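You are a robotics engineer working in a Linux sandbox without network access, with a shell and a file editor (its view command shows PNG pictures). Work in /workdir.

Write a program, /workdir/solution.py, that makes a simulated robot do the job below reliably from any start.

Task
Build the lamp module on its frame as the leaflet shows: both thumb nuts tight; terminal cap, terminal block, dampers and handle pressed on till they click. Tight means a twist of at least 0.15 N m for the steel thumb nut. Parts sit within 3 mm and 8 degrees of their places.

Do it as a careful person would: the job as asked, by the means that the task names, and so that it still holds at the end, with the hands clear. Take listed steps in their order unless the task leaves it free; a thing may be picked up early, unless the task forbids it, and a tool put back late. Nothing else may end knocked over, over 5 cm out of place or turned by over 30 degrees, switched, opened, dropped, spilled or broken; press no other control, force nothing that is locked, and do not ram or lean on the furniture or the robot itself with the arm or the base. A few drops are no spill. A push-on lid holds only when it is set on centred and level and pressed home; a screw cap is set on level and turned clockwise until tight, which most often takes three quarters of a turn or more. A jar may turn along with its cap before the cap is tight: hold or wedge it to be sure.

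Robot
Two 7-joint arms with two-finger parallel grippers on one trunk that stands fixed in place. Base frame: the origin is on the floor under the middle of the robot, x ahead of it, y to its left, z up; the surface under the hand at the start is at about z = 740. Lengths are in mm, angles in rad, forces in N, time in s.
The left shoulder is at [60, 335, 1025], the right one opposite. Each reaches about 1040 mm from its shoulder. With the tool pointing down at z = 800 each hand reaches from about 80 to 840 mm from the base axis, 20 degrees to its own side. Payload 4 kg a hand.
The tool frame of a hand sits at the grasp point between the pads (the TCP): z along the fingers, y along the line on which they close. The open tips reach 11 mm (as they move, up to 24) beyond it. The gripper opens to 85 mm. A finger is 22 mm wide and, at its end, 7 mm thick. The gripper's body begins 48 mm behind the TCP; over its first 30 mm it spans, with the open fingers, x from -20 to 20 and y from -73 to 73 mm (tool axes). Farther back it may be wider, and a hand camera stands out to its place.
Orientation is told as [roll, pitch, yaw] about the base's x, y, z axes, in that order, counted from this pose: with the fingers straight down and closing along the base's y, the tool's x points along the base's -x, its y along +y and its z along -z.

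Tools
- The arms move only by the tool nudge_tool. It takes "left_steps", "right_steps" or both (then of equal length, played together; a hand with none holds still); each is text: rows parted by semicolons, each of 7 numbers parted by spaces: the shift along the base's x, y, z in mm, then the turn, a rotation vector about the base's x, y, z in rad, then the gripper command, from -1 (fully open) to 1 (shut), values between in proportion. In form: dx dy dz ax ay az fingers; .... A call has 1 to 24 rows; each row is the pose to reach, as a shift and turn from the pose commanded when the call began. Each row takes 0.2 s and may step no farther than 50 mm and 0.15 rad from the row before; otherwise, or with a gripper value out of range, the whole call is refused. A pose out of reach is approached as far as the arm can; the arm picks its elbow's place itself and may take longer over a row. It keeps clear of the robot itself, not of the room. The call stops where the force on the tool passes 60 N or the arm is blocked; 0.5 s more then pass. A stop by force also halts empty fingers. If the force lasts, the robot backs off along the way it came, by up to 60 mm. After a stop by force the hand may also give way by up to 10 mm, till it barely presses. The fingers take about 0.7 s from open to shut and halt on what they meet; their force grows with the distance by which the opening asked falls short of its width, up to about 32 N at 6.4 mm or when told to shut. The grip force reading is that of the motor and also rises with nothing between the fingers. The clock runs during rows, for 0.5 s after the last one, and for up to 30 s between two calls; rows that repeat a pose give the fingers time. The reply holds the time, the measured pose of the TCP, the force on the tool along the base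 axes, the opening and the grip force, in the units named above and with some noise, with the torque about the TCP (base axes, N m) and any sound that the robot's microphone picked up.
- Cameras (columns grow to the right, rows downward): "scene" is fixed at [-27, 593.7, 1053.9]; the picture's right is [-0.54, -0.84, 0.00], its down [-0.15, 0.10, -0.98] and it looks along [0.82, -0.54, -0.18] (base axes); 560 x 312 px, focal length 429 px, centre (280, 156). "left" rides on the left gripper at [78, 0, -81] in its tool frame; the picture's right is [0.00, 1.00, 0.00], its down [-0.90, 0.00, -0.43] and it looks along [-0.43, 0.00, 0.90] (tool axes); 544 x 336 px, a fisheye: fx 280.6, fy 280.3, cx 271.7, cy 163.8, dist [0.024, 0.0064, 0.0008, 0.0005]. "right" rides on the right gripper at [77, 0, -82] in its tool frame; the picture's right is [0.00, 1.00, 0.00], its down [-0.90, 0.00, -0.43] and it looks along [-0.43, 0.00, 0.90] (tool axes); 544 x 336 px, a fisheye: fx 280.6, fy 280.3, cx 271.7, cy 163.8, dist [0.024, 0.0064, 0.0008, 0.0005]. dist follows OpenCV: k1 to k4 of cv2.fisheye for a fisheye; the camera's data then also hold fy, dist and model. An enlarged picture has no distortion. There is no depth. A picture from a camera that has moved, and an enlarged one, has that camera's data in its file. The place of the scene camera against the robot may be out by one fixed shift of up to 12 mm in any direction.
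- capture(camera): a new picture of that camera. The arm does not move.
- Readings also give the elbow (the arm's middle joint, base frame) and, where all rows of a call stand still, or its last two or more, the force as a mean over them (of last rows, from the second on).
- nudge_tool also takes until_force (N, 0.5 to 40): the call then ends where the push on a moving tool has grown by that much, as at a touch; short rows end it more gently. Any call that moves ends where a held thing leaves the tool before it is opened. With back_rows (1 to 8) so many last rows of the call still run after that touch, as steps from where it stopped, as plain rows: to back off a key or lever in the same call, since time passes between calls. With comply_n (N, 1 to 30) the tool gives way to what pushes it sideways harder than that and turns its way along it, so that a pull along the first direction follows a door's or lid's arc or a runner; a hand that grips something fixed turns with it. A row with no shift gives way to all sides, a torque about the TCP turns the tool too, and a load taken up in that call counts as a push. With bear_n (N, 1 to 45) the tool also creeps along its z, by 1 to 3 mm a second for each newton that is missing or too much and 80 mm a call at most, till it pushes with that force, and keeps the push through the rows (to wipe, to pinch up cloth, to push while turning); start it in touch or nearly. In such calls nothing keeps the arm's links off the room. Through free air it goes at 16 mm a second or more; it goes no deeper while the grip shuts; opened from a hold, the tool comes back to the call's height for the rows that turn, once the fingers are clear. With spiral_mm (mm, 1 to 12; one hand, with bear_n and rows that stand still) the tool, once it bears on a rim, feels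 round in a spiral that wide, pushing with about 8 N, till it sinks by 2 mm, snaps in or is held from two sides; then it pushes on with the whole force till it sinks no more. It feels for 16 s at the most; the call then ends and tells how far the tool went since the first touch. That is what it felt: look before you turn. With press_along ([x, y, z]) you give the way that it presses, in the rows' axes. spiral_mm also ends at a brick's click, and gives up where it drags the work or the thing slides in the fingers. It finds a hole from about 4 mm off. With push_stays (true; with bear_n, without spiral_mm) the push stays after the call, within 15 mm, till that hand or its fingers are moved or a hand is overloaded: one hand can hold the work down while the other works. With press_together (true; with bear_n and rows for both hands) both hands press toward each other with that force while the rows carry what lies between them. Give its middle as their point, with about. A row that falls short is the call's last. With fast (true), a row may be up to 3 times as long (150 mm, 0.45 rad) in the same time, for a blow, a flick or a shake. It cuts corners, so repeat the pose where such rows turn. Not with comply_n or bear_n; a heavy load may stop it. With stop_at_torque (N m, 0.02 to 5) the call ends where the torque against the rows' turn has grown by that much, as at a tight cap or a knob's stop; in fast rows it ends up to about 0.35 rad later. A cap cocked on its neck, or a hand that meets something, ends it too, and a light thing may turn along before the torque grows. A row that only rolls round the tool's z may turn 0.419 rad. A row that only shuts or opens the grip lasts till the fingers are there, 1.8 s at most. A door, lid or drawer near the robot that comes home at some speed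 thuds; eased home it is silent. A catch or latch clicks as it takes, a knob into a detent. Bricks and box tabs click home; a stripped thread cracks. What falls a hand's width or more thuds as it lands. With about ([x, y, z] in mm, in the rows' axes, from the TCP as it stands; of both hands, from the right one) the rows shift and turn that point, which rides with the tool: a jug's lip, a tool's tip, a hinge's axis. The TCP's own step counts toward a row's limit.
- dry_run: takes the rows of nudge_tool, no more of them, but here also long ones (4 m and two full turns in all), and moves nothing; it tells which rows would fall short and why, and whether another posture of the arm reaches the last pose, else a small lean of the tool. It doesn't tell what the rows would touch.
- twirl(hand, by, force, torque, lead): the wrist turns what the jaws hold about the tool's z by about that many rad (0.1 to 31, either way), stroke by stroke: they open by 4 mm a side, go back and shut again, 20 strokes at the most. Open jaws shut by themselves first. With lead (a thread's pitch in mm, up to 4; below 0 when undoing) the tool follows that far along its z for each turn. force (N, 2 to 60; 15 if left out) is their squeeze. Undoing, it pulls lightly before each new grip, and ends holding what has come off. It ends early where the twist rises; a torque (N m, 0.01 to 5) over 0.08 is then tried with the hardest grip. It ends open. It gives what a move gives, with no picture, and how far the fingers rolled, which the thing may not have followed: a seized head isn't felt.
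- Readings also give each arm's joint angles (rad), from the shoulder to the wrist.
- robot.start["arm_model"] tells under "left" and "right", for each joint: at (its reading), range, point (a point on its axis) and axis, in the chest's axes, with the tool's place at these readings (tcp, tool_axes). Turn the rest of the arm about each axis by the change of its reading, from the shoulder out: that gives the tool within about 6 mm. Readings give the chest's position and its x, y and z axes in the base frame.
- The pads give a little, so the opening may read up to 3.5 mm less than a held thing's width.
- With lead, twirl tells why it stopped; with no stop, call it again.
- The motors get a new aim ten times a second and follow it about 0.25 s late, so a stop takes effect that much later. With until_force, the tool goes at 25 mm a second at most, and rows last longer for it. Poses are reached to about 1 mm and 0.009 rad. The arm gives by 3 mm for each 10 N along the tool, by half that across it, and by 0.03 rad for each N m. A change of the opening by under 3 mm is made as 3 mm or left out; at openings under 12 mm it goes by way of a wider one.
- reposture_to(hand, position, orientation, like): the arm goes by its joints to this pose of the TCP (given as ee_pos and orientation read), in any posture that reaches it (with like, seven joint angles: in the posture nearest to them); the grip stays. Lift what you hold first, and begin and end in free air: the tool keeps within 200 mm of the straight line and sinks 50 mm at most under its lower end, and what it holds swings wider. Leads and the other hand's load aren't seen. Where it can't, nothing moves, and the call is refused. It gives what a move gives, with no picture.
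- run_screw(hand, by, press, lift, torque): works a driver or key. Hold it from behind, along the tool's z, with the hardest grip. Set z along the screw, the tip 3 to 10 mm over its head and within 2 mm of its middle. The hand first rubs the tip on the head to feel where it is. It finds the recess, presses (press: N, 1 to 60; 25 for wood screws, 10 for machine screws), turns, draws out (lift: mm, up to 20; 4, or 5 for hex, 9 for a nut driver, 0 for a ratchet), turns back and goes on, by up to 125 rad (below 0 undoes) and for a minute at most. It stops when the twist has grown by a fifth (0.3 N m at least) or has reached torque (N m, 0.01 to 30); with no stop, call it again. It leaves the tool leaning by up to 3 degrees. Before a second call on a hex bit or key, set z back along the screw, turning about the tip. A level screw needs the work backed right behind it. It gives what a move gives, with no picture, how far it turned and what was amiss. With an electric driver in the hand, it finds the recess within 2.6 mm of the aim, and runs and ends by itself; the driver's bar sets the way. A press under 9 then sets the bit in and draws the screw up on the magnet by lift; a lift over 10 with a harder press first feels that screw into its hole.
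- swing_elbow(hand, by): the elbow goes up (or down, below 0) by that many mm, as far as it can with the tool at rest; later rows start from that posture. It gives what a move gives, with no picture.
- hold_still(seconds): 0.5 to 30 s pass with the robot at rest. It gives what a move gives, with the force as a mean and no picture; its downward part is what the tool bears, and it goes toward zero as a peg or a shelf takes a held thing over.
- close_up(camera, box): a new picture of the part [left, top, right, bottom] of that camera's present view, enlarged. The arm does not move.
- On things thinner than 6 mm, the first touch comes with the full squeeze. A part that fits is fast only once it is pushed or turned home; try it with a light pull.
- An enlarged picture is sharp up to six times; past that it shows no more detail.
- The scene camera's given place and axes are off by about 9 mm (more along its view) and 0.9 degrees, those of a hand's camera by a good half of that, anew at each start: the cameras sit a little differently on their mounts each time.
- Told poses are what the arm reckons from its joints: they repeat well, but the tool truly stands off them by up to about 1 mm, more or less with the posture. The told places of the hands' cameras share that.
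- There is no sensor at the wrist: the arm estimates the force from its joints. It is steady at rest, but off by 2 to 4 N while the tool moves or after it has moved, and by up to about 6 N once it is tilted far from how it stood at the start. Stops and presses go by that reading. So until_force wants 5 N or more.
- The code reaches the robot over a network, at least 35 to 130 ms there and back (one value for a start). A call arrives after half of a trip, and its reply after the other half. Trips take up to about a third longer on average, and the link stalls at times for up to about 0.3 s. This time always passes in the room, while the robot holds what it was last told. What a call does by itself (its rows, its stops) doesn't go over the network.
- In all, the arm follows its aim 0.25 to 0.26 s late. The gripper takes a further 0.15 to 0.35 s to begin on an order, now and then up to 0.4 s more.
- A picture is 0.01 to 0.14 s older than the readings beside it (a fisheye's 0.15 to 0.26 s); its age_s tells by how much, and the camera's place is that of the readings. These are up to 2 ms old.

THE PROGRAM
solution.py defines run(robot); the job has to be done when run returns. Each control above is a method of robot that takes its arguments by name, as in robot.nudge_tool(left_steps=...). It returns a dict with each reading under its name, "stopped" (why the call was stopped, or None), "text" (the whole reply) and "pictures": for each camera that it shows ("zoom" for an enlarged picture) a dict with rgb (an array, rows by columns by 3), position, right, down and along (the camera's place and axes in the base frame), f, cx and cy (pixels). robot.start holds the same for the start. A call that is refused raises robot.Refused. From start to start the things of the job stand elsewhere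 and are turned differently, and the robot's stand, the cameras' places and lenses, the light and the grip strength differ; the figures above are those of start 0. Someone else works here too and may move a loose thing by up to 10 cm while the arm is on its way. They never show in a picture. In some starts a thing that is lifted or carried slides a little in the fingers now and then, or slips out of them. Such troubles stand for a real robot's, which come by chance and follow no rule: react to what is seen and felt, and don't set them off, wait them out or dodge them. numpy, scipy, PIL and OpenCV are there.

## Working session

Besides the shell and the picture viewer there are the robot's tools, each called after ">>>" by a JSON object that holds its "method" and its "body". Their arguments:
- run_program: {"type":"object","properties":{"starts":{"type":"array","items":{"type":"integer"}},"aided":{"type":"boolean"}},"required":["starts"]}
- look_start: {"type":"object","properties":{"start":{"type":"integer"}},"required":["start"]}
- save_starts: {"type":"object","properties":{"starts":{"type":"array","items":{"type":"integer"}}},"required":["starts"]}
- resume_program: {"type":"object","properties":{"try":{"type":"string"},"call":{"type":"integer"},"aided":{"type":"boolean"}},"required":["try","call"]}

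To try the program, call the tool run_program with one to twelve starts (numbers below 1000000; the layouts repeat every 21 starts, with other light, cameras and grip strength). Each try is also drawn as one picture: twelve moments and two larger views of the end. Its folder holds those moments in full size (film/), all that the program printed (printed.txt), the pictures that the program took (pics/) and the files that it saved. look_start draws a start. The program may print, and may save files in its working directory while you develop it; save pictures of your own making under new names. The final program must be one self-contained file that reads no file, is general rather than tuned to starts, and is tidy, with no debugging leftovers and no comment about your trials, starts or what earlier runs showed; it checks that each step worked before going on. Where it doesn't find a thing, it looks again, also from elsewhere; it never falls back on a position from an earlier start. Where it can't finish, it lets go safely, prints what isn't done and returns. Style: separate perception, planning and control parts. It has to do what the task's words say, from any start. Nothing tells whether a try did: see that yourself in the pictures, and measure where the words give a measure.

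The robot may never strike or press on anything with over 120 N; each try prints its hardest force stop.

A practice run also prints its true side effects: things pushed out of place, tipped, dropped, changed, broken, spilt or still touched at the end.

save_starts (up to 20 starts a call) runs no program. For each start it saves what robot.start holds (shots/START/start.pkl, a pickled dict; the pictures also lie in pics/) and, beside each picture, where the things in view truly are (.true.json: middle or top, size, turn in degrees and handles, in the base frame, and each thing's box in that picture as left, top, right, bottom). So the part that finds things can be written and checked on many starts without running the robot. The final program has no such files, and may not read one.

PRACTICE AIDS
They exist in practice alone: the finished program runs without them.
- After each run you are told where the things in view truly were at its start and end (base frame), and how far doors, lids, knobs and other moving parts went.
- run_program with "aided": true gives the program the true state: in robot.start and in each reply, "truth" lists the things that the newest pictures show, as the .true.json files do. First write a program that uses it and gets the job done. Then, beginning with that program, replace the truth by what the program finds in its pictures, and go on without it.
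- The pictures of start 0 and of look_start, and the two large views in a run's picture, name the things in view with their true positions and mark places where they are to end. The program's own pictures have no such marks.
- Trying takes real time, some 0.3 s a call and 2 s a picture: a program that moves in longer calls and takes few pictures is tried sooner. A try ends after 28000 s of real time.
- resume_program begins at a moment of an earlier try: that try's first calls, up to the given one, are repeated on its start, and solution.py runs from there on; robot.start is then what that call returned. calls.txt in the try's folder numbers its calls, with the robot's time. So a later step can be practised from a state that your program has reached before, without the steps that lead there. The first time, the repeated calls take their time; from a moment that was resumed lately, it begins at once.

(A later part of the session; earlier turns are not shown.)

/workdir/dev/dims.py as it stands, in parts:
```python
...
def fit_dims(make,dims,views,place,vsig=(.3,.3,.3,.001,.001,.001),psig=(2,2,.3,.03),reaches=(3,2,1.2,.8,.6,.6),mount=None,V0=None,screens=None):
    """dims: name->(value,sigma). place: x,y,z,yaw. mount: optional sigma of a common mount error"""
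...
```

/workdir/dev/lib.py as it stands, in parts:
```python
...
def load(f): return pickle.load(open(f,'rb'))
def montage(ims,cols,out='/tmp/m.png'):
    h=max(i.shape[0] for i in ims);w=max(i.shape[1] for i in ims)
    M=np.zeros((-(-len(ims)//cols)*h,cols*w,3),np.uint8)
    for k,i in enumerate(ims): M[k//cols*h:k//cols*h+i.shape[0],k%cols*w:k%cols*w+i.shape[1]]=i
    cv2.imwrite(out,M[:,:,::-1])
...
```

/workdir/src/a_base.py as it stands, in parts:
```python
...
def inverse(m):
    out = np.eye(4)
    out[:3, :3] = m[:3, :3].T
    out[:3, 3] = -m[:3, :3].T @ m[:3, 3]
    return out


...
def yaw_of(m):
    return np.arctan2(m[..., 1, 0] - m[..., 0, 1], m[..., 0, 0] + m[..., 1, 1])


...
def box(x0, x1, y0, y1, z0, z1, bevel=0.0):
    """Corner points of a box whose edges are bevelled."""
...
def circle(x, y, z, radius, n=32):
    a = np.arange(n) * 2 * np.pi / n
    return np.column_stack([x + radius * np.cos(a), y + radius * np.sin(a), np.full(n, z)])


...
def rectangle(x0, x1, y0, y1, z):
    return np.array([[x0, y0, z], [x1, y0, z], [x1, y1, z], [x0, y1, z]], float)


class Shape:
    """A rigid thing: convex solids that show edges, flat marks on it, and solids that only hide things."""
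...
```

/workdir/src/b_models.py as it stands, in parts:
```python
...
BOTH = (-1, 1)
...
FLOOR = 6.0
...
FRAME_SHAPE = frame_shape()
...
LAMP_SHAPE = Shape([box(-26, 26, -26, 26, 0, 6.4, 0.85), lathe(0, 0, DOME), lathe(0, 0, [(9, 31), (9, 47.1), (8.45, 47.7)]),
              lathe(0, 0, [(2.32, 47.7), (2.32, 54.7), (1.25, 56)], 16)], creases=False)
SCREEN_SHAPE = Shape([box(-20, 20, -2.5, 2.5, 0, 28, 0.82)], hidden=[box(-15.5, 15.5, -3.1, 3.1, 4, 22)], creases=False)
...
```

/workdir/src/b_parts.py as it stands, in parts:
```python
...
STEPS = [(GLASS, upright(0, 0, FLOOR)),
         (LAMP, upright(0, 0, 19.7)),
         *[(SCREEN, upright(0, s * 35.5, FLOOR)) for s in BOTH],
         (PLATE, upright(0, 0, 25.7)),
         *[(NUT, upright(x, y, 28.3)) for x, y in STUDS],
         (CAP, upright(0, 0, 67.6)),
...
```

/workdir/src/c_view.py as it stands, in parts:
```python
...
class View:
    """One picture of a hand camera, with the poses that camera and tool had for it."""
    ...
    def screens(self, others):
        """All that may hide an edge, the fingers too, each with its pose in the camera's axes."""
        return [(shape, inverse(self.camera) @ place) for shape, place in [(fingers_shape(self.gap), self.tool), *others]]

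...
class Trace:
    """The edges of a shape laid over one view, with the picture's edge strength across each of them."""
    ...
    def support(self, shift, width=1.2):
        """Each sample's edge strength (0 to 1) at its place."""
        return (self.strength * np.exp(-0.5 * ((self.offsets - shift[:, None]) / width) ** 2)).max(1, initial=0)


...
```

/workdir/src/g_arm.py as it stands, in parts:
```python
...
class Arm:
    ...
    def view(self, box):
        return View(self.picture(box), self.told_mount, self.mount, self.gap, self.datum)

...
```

View /tmp/m.png

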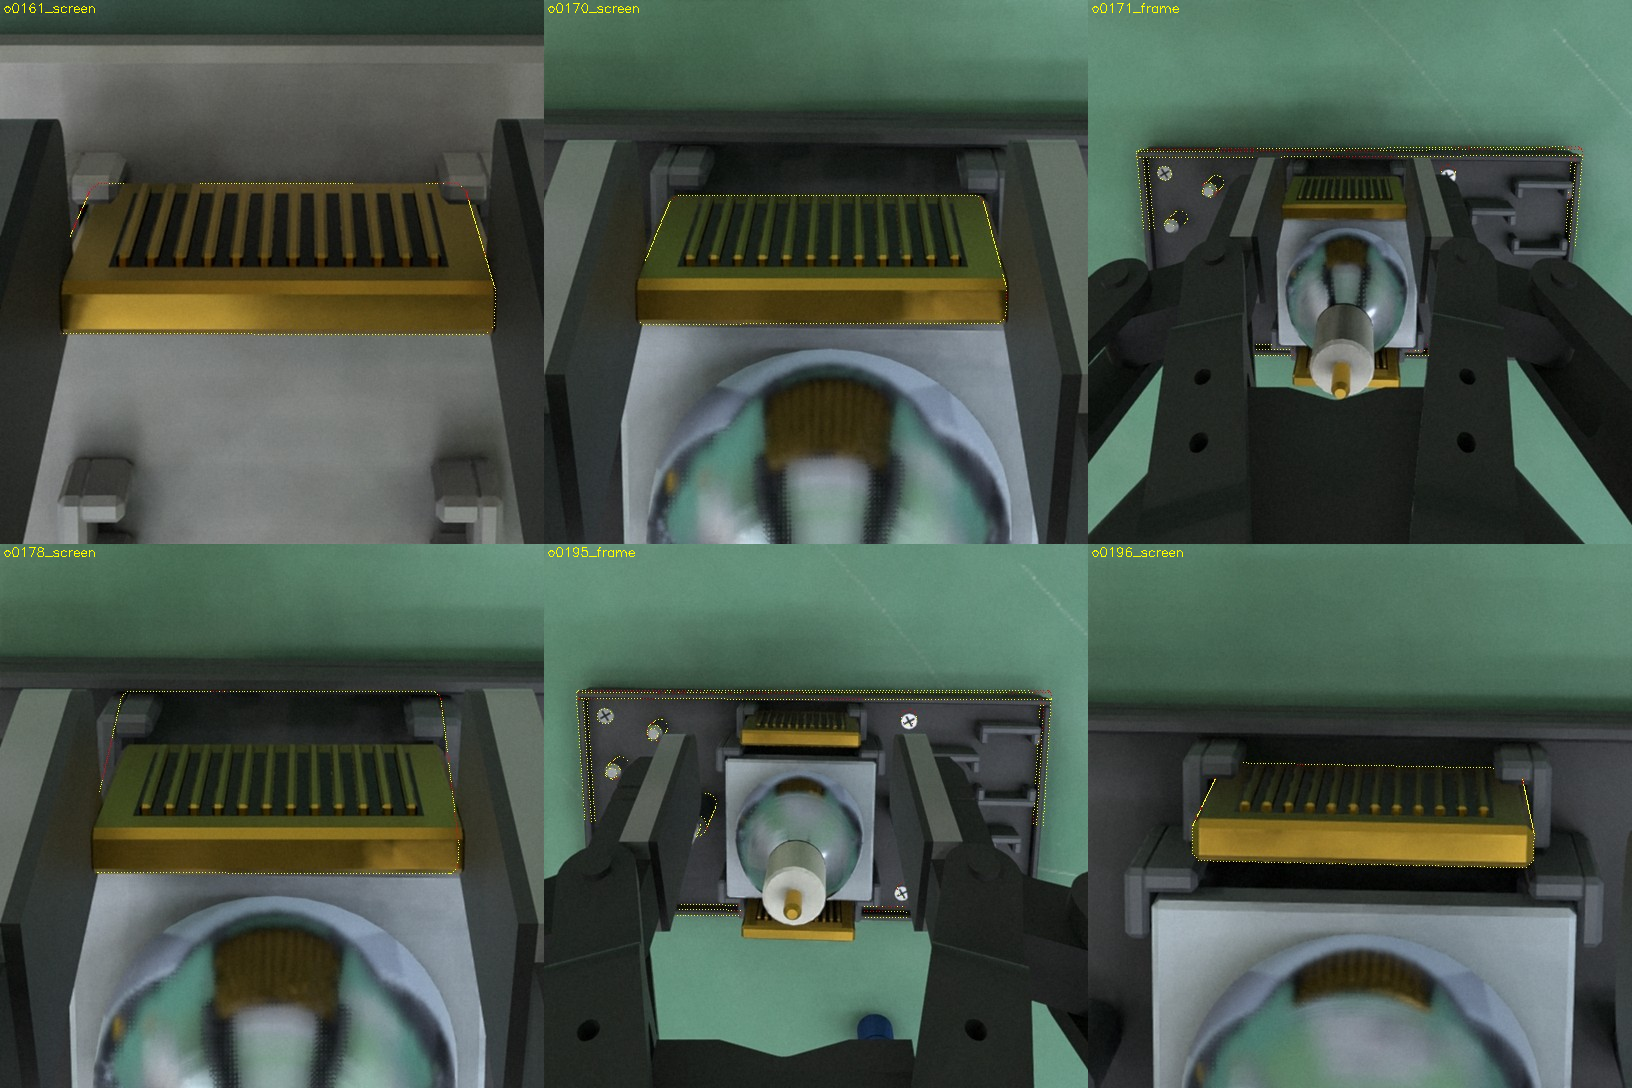

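```bash
cd /workdir; cat dev/lib.py dev/dims.py; cat dev/dframe2.py
```

```text
import json,glob,pickle,sys,time
for f in sorted(glob.glob('/workdir/src/*.py')): exec(compile(open(f).read(),f,'exec'))
NAMES={'front glass':GLASS,'reflector lamp':LAMP,'vent screen':SCREEN,'clamp plate':PLATE,'steel thumb nut':NUT,'terminal cap':CAP,'air duct':DUCT,'terminal block':BLOCK,'hour counter card':CARD,'blue damper':DAMPER,'lamp handle':HANDLE}
def truth(n):
    seen={}
    for c in('scene','left','right'):
        for t in json.load(open(f'/workdir/shots/{n}/pics/000_{c}.true.json'))['things']: seen[(t['name'],tuple(t['centre']))]=t
    return list(seen.values())
def layout(things):
    parts=[];frame=holder=None
    for t in things:
        p=upright(*t['centre'][:2],t['foot_top_z'][0],np.radians(t['yaw']))
        if t['name']=='lamp frame': frame=p@pose((-3.5,0,0))
        elif t['name']=='slotted parts holder': holder=p
        elif t['name'] in NAMES: parts.append((NAMES[t['name']],p))
    if holder is None:
        d=[p for k,p in parts if k is DUCT][0]; holder=d@upright(0,17,-8,-np.pi/2)
    return frame,holder,parts
def load(f): return pickle.load(open(f,'rb'))
def montage(ims,cols,out='/tmp/m.png'):
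    h=max(i.shape[0] for i in ims);w=max(i.shape[1] for i in ims)
    M=np.zeros((-(-len(ims)//cols)*h,cols*w,3),np.uint8)
    for k,i in enumerate(ims): M[k//cols*h:k//cols*h+i.shape[0],k%cols*w:k%cols*w+i.shape[1]]=i
    cv2.imwrite(out,M[:,:,::-1])
def survey_views(n,run='014'):
    d=load(f'/workdir/runs/{run}_start{n}/survey.pkl')
    views=[View(dict(p,rgb=cv2.imdecode(p['rgb'],1)),*d['mounts'][s],gap) for s,p,gap in d['tiles']]
    seen={(t['name'],tuple(t['centre'])):t for t in d['truth']}
    return views,list(seen.values())
"""offline: fit named dimensions of a shape + per-view camera corrections"""
import glob,pickle,sys
exec(open('/workdir/src/a_base.py').read()); exec(open('/workdir/src/c_view.py').read())
def load(f): return pickle.load(open(f,'rb'))
def draw(view,shape,cs,screens=(),k=1,crop=False):
    t=Trace(view,shape,cs,screens,0.6,3)
    im=cv2.resize(view.rgb,None,fx=k,fy=k,interpolation=cv2.INTER_CUBIC)
    s=t.support(np.zeros(len(t.pixels)))
    for p,q in zip(t.pixels,s):
        x,y=((p+.5)*k-.5).round().astype(int); im[y,x]=(255,0,0) if q<.4 else (255,255,0)
    if crop and len(s):
        a=np.maximum((t.pixels.min(0)*k-20).astype(int),0);b=(t.pixels.max(0)*k+20).astype(int); im=im[a[1]:b[1],a[0]:b[0]]
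    return im
def montage(ims,cols,out='/tmp/m.png'):
    h=max(i.shape[0] for i in ims);w=max(i.shape[1] for i in ims)
    M=np.zeros((-(-len(ims)//cols)*h,cols*w,3),np.uint8)
    for k,i in enumerate(ims): M[k//cols*h:k//cols*h+i.shape[0],k%cols*w:k%cols*w+i.shape[1]]=i
    cv2.imwrite(out,M[:,:,::-1])
def fit_dims(make,dims,views,place,vsig=(.3,.3,.3,.001,.001,.001),psig=(2,2,.3,.03),reaches=(3,2,1.2,.8,.6,.6),mount=None,V0=None,screens=None):
    """dims: name->(value,sigma). place: x,y,z,yaw. mount: optional sigma of a common mount error"""
    names=list(dims); d0=np.array([dims[n][0] for n in names],float)
    msig=np.full(6,1e-6) if mount is None else mount
    sig=np.r_[[dims[n][1] for n in names],psig,msig,np.tile(vsig,len(views))]; n=len(names)
    x=np.zeros(len(sig))
    if V0 is not None: x[n+10:]=V0.ravel()
    def cs(x,k):
        e=x[n+10+6*k:n+16+6*k]
        return inverse(views[k].camera@pose(x[n+4:n+7],x[n+7:n+10])@pose(e[:3],e[3:]))@upright(*(np.array(place)+x[n:n+4]))
    def pts(x):
        kw=make(**dict(zip(names,d0+x[:n]))); return np.vstack([*kw.get('solids',()),*kw.get('marks',()),*kw.get('hidden',())])
    for reach in reaches:
        sh=Shape(**make(**dict(zip(names,d0+x[:n]))))
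        tr=[Trace(v,sh,cs(x,k),screens(k,cs(x,k)) if screens else (),reach,4) for k,v in enumerate(views)]
        J=[np.zeros((len(t.edges),len(x))) for t in tr]
        for i in range(len(x)):
            y=x.copy();y[i]+=1e-3*sig[i]
            P=pts(y) if i<n else sh.points
            for k,t in enumerate(tr):
                if i>=n+10 and (i-n-10)//6!=k: continue
                a,b=P[sh.start[t.edges]],P[sh.end[t.edges]]
                J[k][:,i]=t.shift(cs(y,k),a+(b-a)*t.fractions[:,None])/1e-3
        c=np.zeros(len(x))
        for share in (.5,.5,.4,.4,.3,.3,.2,.2,.15,.15):
            N=np.eye(len(x));g=-x/sig
            for t,j in zip(tr,J):
                w=max(share*reach*t.scale,1.2); goal,f=t.pull(j@c,w); W=j.T*f/(w*w); N+=W@j; g+=W@goal
            c=np.linalg.solve(N,g)
        x+=c*sig
    sd=np.sqrt(np.diag(np.linalg.inv(N)))*sig
    print(' '.join('%s=%.2f(%.2f)'%(m,d0[i]+x[i],sd[i]) for i,m in enumerate(names)))
    print('place',(np.array(place)+x[n:n+4]).round(3),'mount',x[n+4:n+10].round(4),'support',[round(float(t.support(j@c).mean()),2) if len(j) else 0 for t,j in zip(tr,J)])
    return Shape(**make(**dict(zip(names,d0+x[:n])))),[cs(x,k) for k in range(len(views))],x[n+10:].reshape(-1,6),dict(zip(names,d0+x[:n]))
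exec(open('/workdir/dev/dims.py').read())
names,cs=load('/tmp/fcs.pkl')
views=[View(load(n)) for n in names]
for v,c in zip(views,cs): v.camera=inverse(c@upright(-3.5,0,-1.45))
def slot(cx,cy,a,b,t,arm,h,bv,alongx):
    S=[]
    for s in(-1,1):
        B=[(s*a,s*(a+t),-b-t,b+t)]+[(s*(a-arm),s*a,q*b,q*(b+t)) for q in(-1,1)]
        for u0,u1,v0,v1 in B:
            S.append(box(cx+u0,cx+u1,cy+v0,cy+v1,6,h,bv) if alongx else box(cx+v0,cx+v1,cy+u0,cy+u1,6,h,bv))
    return S
def corners(a,t,arm,z0,h,bv):
    S=[]
    for s in(-1,1):
        for q in(-1,1):
            S+=[box(s*a,s*(a+t),q*(a-arm),q*(a+t),z0,h,bv),box(s*(a-arm),s*a,q*a,q*(a+t),z0,h,bv)]
    return S
def make(t,bv,ga,garm,gh,la,larm,lh,ph,p0,sy,sa,sb,sarm,sh,dx,da,db,darm,dh,bx,by,ba,bb,barm,bh,cx,cy,ca,cb,carm,ch):
    S=corners(ga,t,garm,6,gh,bv)+corners(la,t,larm,6,lh,bv)+[box(s*p0,s*la,q*p0,q*la,6,ph,bv) for s in(-1,1) for q in(-1,1)]
    for s in(-1,1): S+=slot(0,s*sy,sa,sb,t,sarm,sh,bv,True)
    S+=slot(dx,0,da,db,t,darm,dh,bv,False)+slot(bx,by,ba,bb,t,barm,bh,bv,False)+slot(cx,cy,ca,cb,t,carm,ch,bv,False)
    return dict(solids=S,hidden=[lathe(s*38,0,[(4.5,6),(4.5,25),(2.5,38)]) for s in(-1,1)])
dims=dict(t=(3,.3),bv=(.7,.05),ga=(16.4,.5),garm=(5,1),gh=(10,2),la=(26.4,.5),larm=(6,1),lh=(24,2),ph=(17,2),p0=(19,1),sy=(35.5,1),sa=(20.4,.5),sb=(2.7,.5),sarm=(4,1),sh=(18,2),
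 dx=(54,2),da=(22.4,.5),db=(5.5,.5),darm=(4,1),dh=(18,2),bx=(74,2),by=(19,2),ba=(12.2,.5),bb=(7.7,.5),barm=(4,1),bh=(16,2),cx=(74,2),cy=(-20,2),ca=(11.3,.5),cb=(2.5,.5),carm=(4,1),ch=(18,2))
sh,cs,V,dd=fit_dims(make,dims,views,[0,0,0,0],psig=[1e-4]*4,vsig=[1e-5]*6,reaches=(3,2,2,1.2,1.2,.8,.6,.6))
montage([draw(views[k],sh,cs[k]) for k in (4,5,11,19,20,23)],3)
```

```bash
cd /workdir; cat >> dev/lib.py <<'E'
def loadall(f):
    out=[]
    with open(f,'rb') as h:
        while True:
            try: out.append(pickle.load(h))
            except EOFError: return out
def run_view(run,entry):
    n,tool,camera,gap=entry
    p=load(f'/workdir/runs/{run}/p{n:04d}.pkl'); v=View(dict(p,rgb=cv2.imdecode(p['rgb'],1)),np.eye(4),np.eye(4),gap)
    v.tool,v.camera,v.number=tool,camera,n
    return v
def run_fits(run): return loadall(f'/workdir/runs/{run}/fits.pkl')
def shape_of(name): return globals()[name.upper()+'_SHAPE']
def draw(view,shape,place,others=(),k=1,gain=1.0,im=None):
    t=Trace(view,shape,inverse(view.camera)@place,view.screens(others),0.6,3)
    if im is None: im=np.clip(cv2.resize(view.rgb,None,fx=k,fy=k,interpolation=cv2.INTER_CUBIC)*gain,0,255).astype(np.uint8)
    for p,q in zip(t.pixels,t.support(np.zeros(len(t.pixels)))):
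        x,y=((p+.5)*k-.5).round().astype(int); im[y,x]=(255,0,0) if q<.4 else (255,255,0)
    return im
E
cat > dev/g1.py <<'E'
exec(open('/workdir/dev/lib.py').read())
run='015_start18'; F=run_fits(run)
by={}
for f in F: by.setdefault((f['views'][0][0],f['shape']),f)
G=Shape(FRAME_SHAPE.bodies[:4]+[b for b in FRAME_SHAPE.bodies[13:]])
ims=[]
for a,b in ((170,171),(196,195)):
    s,f=by[a,'screen'],by[b,'frame']; v=run_view(run,s['views'][0])
    o=[(SCREEN_SHAPE,s['place']),(LAMP_SHAPE,f['place']@STEPS[1][1])]
    im=draw(v,G,f['place'],o,3,2.0); ims.append(draw(v,SCREEN_SHAPE,s['place'],(),3,im=im)[280:1150])
montage(ims,1)
E
python3 dev/g1.py
```

```text
(no output)
```

View /tmp/m.png

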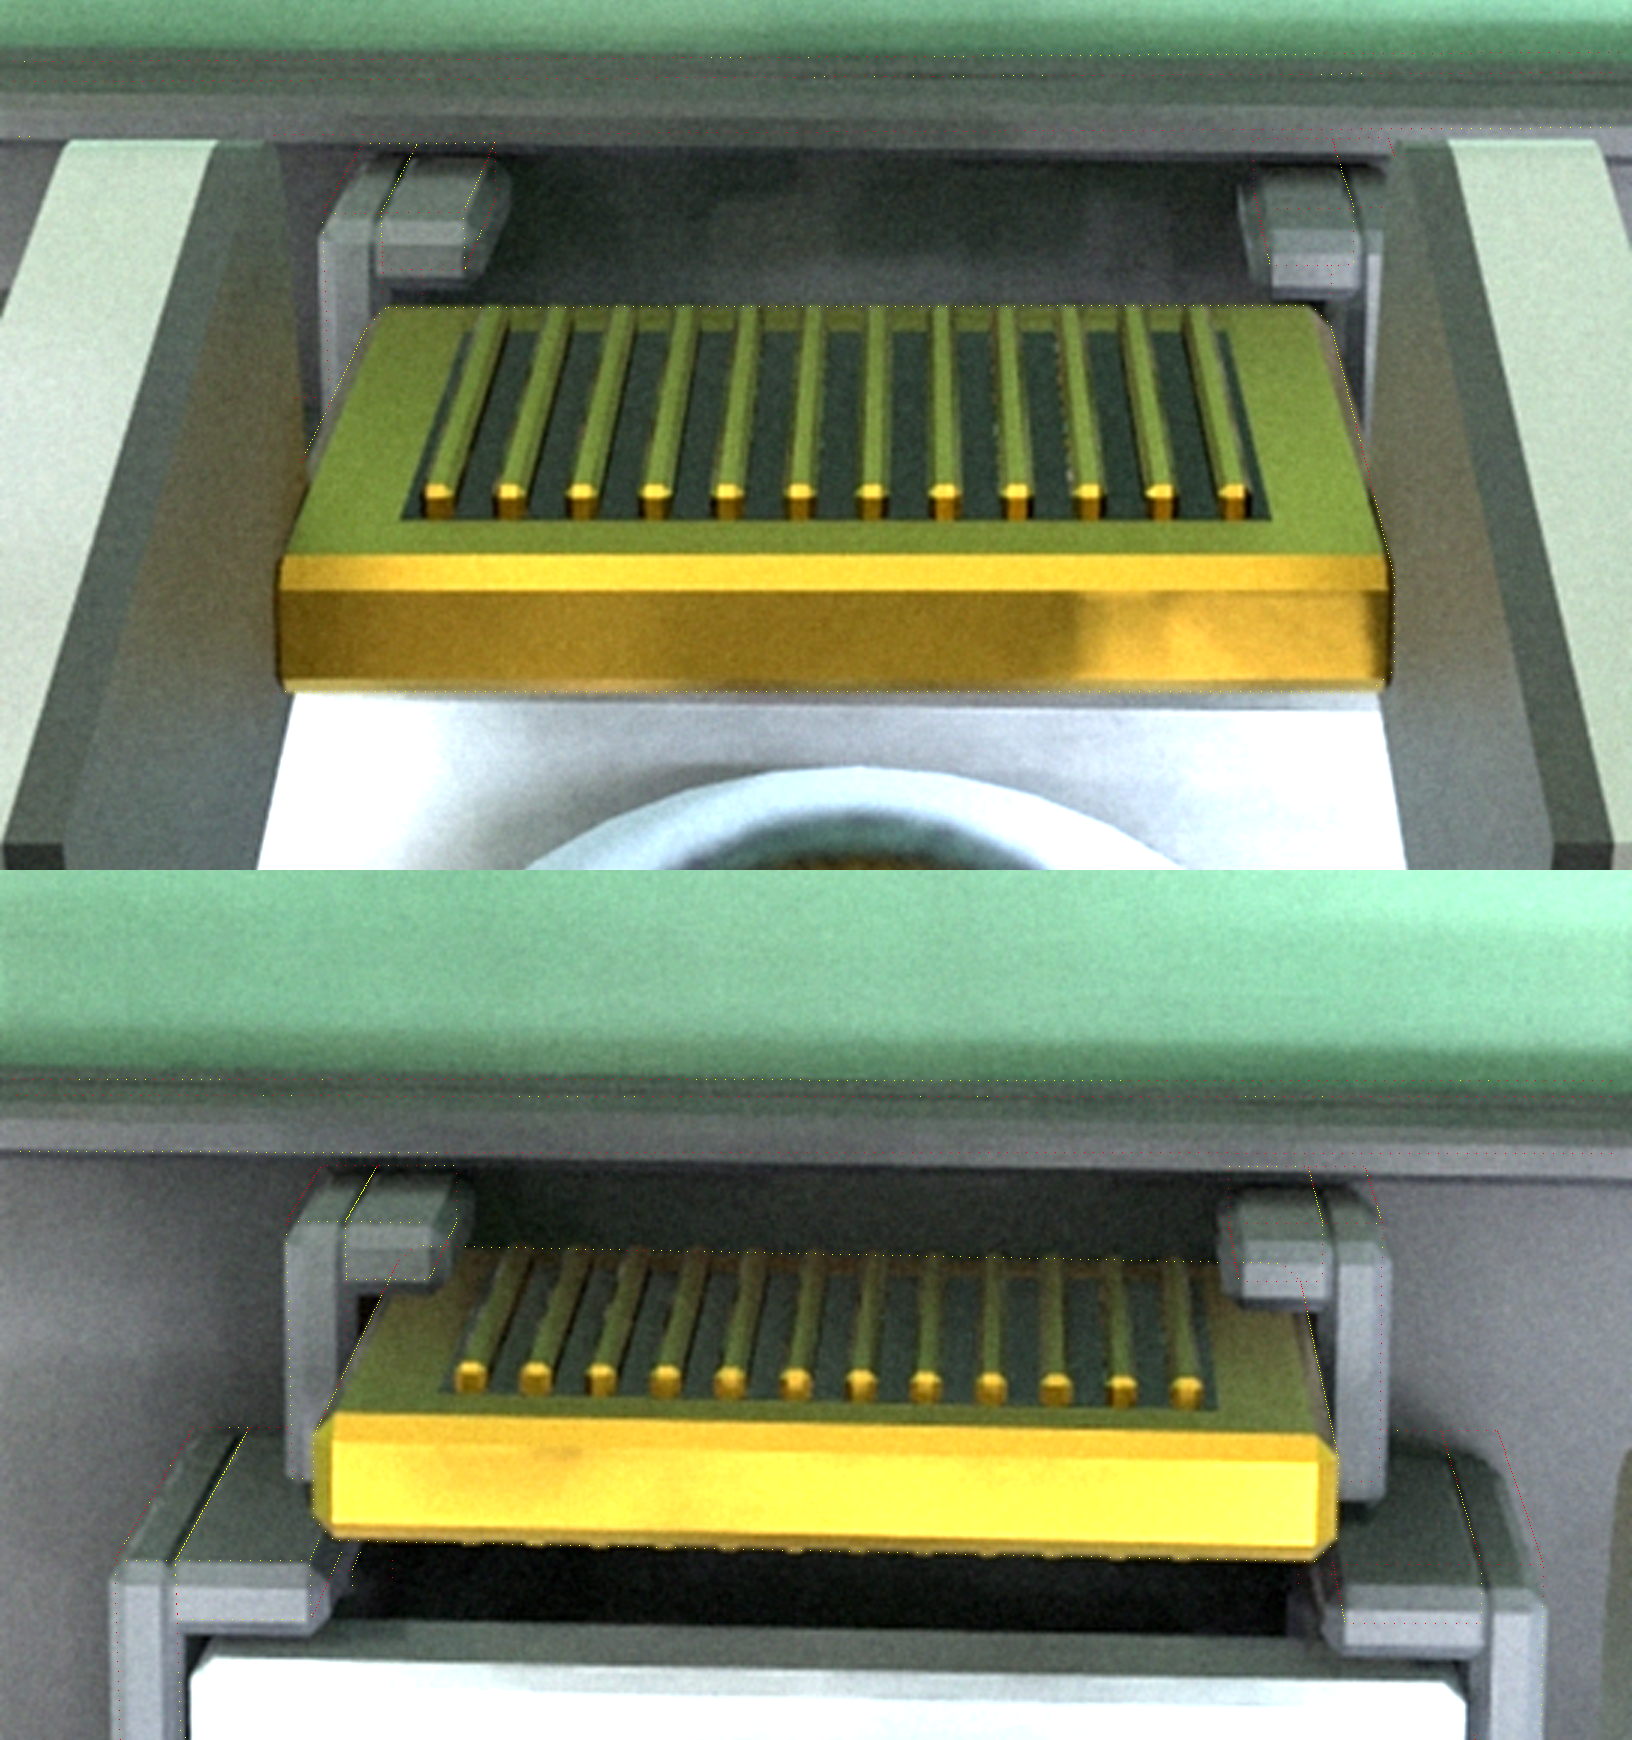

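```bash
cd /workdir; cat > dev/g2.py <<'E'
exec(open('/workdir/dev/lib.py').read())
for run in ('015_start0','015_start18','015_start3','015_start15'):
    print(run,' '.join(f"{f['views'][0][0]}:{f['place'][0,3]:.1f},{f['place'][1,3]:.1f},{f['place'][2,3]-740:.1f},{yaw_of(f['place']):.3f}" for f in run_fits(run) if f['shape']=='frame' and f['views'][0][0]<260))
run='015_start0'; F=[f for f in run_fits(run) if f['shape']=='frame']
ims=[np.clip(cv2.resize(run_view(run,f['views'][0]).rgb,None,fx=1.5,fy=1.5,interpolation=cv2.INTER_CUBIC)*1.6,0,255).astype(np.uint8) for f in (F[2],F[4],F[5],F[6])]
montage(ims,2)
E
python3 dev/g2.py
```

```text
015_start0 48:716.3,62.6,0.1,-1.752 52:716.4,62.6,0.5,-1.751 56:716.3,62.5,-0.4,-1.751 61:716.2,62.8,-0.6,-1.751 67:675.8,62.3,-0.3,-1.751 81:675.7,62.3,-0.1,-1.752 86:676.0,62.5,-0.6,-1.751 94:676.0,62.7,-0.7,-1.751 100:675.9,62.6,-0.4,-1.752 115:676.2,62.7,0.0,-1.750 120:676.0,62.6,-0.4,-1.752 129:676.2,62.6,-0.2,-1.751 146:676.2,62.4,-0.3,-1.752 151:676.0,62.6,-0.4,-1.752 160:676.3,62.3,-0.4,-1.754 177:676.9,62.4,-0.3,-1.753 182:676.6,62.2,-0.4,-1.749 188:677.6,62.1,-0.3,-1.739 204:676.4,62.5,0.1,-1.754 209:676.1,62.5,-0.3,-1.753 217:676.0,62.3,-0.5,-1.753 232:676.3,62.3,-0.3,-1.752 237:676.1,62.5,-0.2,-1.752 243:676.1,62.3,-0.3,-1.753 254:676.9,62.9,-0.3,-1.752
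015_start18 48:656.4,29.4,-0.5,-1.298 52:656.7,28.9,0.6,-1.296 56:656.7,29.6,-0.1,-1.297 61:656.4,29.7,-0.3,-1.297 67:657.1,36.8,-0.0,-1.608 81:656.9,36.8,0.2,-1.609 86:657.2,36.9,-0.2,-1.608 94:656.8,36.7,-0.2,-1.609 109:657.1,35.8,-0.2,-1.610 114:657.1,36.1,-0.1,-1.609 123:657.2,36.2,-0.2,-1.610 140:657.0,36.2,-0.1,-1.612 145:656.9,36.1,-0.1,-1.612 151:657.2,36.1,0.1,-1.612 166:658.3,36.5,-0.1,-1.600 171:657.8,35.8,-0.1,-1.595 179:658.1,36.1,-0.3,-1.596 187:658.1,36.1,-0.1,-1.593 195:658.1,36.3,-0.3,-1.594 211:657.4,37.0,0.2,-1.608 216:657.3,36.9,-0.1,-1.609 222:657.4,36.6,-0.2,-1.608 237:657.4,36.6,0.0,-1.608 242:657.2,36.9,0.1,-1.609 250:656.7,36.8,-0.0,-1.604
015_start3 48:682.8,62.5,-0.4,-1.780 52:682.6,62.9,0.0,-1.781 56:682.2,62.8,-0.1,-1.780 61:681.9,63.0,0.0,-1.781 67:674.8,54.5,-0.1,-1.676 81:674.9,54.6,0.0,-1.677 86:674.9,54.6,-0.3,-1.676 95:675.0,54.6,0.0,-1.676 110:675.0,54.7,0.2,-1.676 115:675.1,54.7,0.1,-1.675 124:675.2,54.6,0.0,-1.674 140:675.1,54.2,-0.1,-1.675 145:674.8,54.4,-0.2,-1.674 154:674.7,54.3,-0.2,-1.675 169:676.2,53.9,-0.1,-1.663 174:675.9,53.5,-0.1,-1.657 182:676.2,53.6,-0.2,-1.655 190:676.3,53.6,-0.3,-1.655 200:676.0,53.9,-0.1,-1.659 216:675.1,54.6,0.1,-1.676 221:675.1,54.7,-0.0,-1.676 230:675.1,54.7,-0.3,-1.675 245:675.1,54.8,-0.0,-1.675 250:675.2,54.5,-0.0,-1.675 257:675.3,54.5,-0.1,-1.675
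015_start15 48:726.6,62.0,0.6,-1.040 52:726.3,62.7,0.5,-1.035 56:726.4,62.6,-0.2,-1.035 61:726.1,61.5,-0.3,-1.035 67:694.8,40.3,-0.4,-1.350 81:695.0,40.3,-0.3,-1.350 86:695.0,40.5,-0.1,-1.350 95:695.1,40.3,-0.3,-1.350 110:695.0,40.5,0.1,-1.349 115:694.9,40.2,-0.1,-1.349 124:695.1,40.2,0.1,-1.349 140:695.3,39.5,0.0,-1.354 145:695.2,39.4,0.1,-1.354 154:695.4,39.6,-0.1,-1.354 169:695.9,40.0,-0.1,-1.352 174:696.4,39.8,-0.1,-1.345 182:696.0,39.7,-0.2,-1.341 188:696.2,39.6,-0.2,-1.343 196:696.1,40.0,-0.1,-1.350 213:695.0,40.5,0.1,-1.349 218:695.2,40.4,-0.2,-1.349 226:694.9,40.8,-0.3,-1.347 233:697.0,42.2,-0.2,-1.351 248:697.1,42.4,-0.1,-1.351 253:697.2,42.3,-0.3,-1.350
```

View /tmp/m.png

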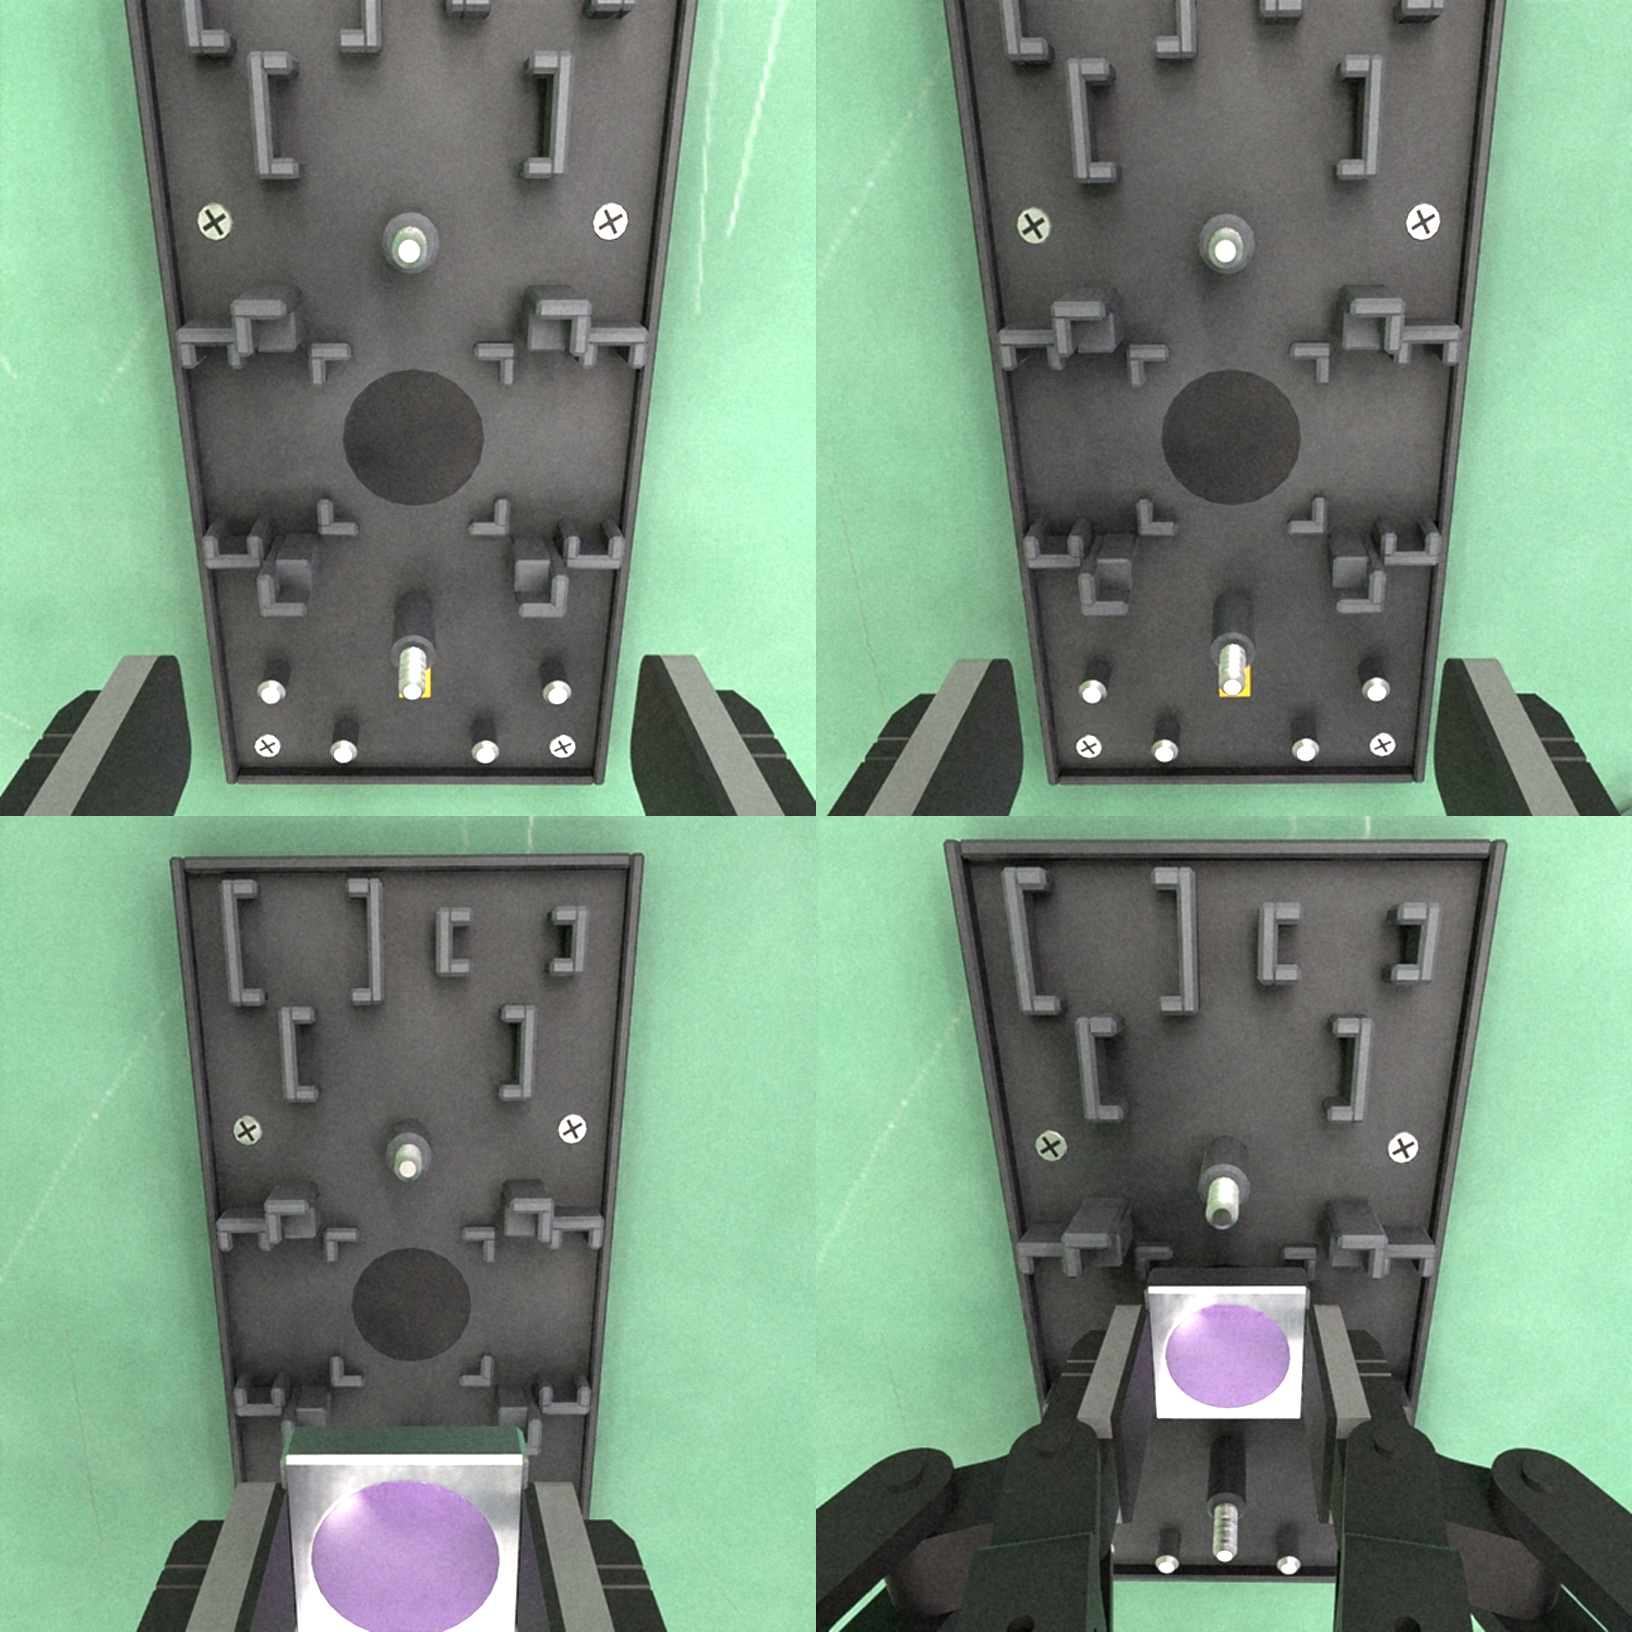

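```bash
cd /workdir; cat > dev/g3.py <<'E'
exec(open('/workdir/dev/lib.py').read())
src=open('/workdir/dev/dims.py').read(); exec(src[src.index('def fit_dims'):])
def slot(cx,cy,a,b,t,arm,h,bv,alongx,z0):
    S=[]
    for s in(-1,1):
        B=[(s*a,s*(a+t),-b-t,b+t)]+[(s*(a-arm),s*a,q*b,q*(b+t)) for q in(-1,1)]
        for u0,u1,v0,v1 in B:
            S.append(box(cx+u0,cx+u1,cy+v0,cy+v1,z0,h,bv) if alongx else box(cx+v0,cx+v1,cy+u0,cy+u1,z0,h,bv))
    return S
def corners(a,t,arm,z0,h,bv):
    return [w for s in BOTH for q in BOTH for w in (box(s*a,s*(a+t),q*(a-arm),q*(a+t),z0,h,bv),box(s*(a-arm),s*a,q*a,q*(a+t),z0,h,bv))]
def make(x0,x1,yb,rt,rh,bb_,rb,t,bv,ga,garm,gh,la,larm,lh,ph,p0,sy,sa,sb,sarm,sh,dx,da,db,darm,dh,bx,by,ba,bb,barm,bh,cx,cy,ca,cb,carm,ch):
    S=[box(x0,x1,-yb,yb,0,6,bb_)]+[box(x0,x1,s*(yb-rt),s*yb,6,rh,rb) for s in BOTH]+[box(a,b,-yb+rt,yb-rt,6,rh,rb) for a,b in((x0,x0+rt),(x1-rt,x1))]
    S+=corners(ga,t,garm,6,gh,bv)+corners(la,t,larm,6,lh,bv)+[box(s*p0,s*la,q*p0,q*la,6,ph,bv) for s in(-1,1) for q in(-1,1)]
    for s in(-1,1): S+=slot(0,s*sy,sa,sb,t,sarm,sh,bv,True,6)
    S+=slot(dx,0,da,db,t,darm,dh,bv,False,6)+slot(bx,by,ba,bb,t,barm,bh,bv,False,6)+slot(cx,cy,ca,cb,t,carm,ch,bv,False,6)
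    S+=FRAME_SHAPE.bodies[4:12]
    marks = [circle(x, s * 35, FLOOR + 0.15, 2.94, 20) for x in (-75, 40) for s in BOTH]
    marks += [rectangle(-61.1, -46.9, -3.55, 3.55, FLOOR + 0.05), circle(0, 0, FLOOR + 0.05, 13.93)]
    return dict(solids=S,marks=marks)
e=.15
dims=dict(x0=(-84,.3),x1=(91,.3),yb=(45,.3),rt=(2.5,.3),rh=(10,.4),bb_=(.8,.2),rb=(.6,.2),t=(2.5,e),bv=(.6,.15),ga=(16.6,e),garm=(4.5,.5),gh=(10,.5),la=(26.6,e),larm=(5.5,.5),lh=(26,.5),ph=(20,.5),p0=(20.3,.5),sy=(35.5,e),sa=(20.6,e),sb=(3.1,e),sarm=(3.5,.5),sh=(17,.5),
 dx=(56,e),da=(22.6,e),db=(6.1,e),darm=(3.5,.5),dh=(16,.5),bx=(76,e),by=(20,e),ba=(12.6,e),bb=(8.1,e),barm=(3.5,.5),bh=(13,.5),cx=(76,e),cy=(-20,e),ca=(11.6,e),cb=(3.1,e),carm=(3.5,.5),ch=(16,.5))
views=[];others=[]
for run,ns in (('015_start0',(56,67,81,86,151,146)),('015_start18',(48,52,56,67,81,86,145)),('015_start3',(52,56,67,81,86,145)),('015_start15',(56,67,81,145))):
    for f in run_fits(run):
        if f['shape']=='frame' and f['views'][0][0] in ns:
            v=run_view(run,f['views'][0]); M=inverse(f['place']); v.camera=M@v.camera; v.tool=M@v.tool
            views.append(v); others.append([(shape_of(n),M@p) for n,p in f['others']])
t=time.time()
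sh,cs,V,dd=fit_dims(make,dims,views,[0,0,0,0],psig=[1e-4]*4,vsig=[.3,.3,.5,.002,.002,.002],reaches=(.8,.6,.6,.5,.5),screens=lambda k,c: views[k].screens(others[k]))
print(time.time()-t)
pickle.dump(dd,open('/tmp/dd.pkl','wb'))
for v,c in zip(views,cs): v.camera=inverse(c)
montage([draw(views[k],sh,np.eye(4),others[k],2,1.6)[:800] for k in (1,4,12,8)],2)
E
python3 dev/g3.py
```

```text
x0=-83.60(0.02) x1=91.06(0.02) yb=44.98(0.01) rt=2.28(0.01) rh=9.78(0.02) bb_=0.80(0.20) rb=0.02(0.01) t=2.36(0.01) bv=-0.08(0.00) ga=16.61(0.01) garm=4.62(0.02) gh=9.05(0.04) la=26.74(0.01) larm=5.55(0.01) lh=25.10(0.03) ph=19.26(0.04) p0=20.18(0.01) sy=35.66(0.01) sa=20.84(0.01) sb=3.08(0.01) sarm=3.98(0.02) sh=16.17(0.03) dx=56.19(0.01) da=22.55(0.01) db=6.14(0.01) darm=3.31(0.02) dh=15.33(0.06) bx=76.27(0.02) by=20.01(0.01) ba=12.69(0.01) bb=8.28(0.01) barm=3.67(0.02) bh=12.20(0.06) cx=76.34(0.02) cy=-19.83(0.01) ca=11.73(0.01) cb=3.10(0.01) carm=4.00(0.02) ch=15.39(0.06)
place [ 0. -0. -0. -0.] mount [-0.  0. -0.  0.  0.  0.] support [0.71, 0.72, 0.71, 0.73, 0.75, 0.74, 0.75, 0.73, 0.68, 0.7, 0.69, 0.68, 0.73, 0.73, 0.71, 0.7, 0.7, 0.7, 0.75, 0.71, 0.72, 0.73, 0.73]
11.497298002243042
```

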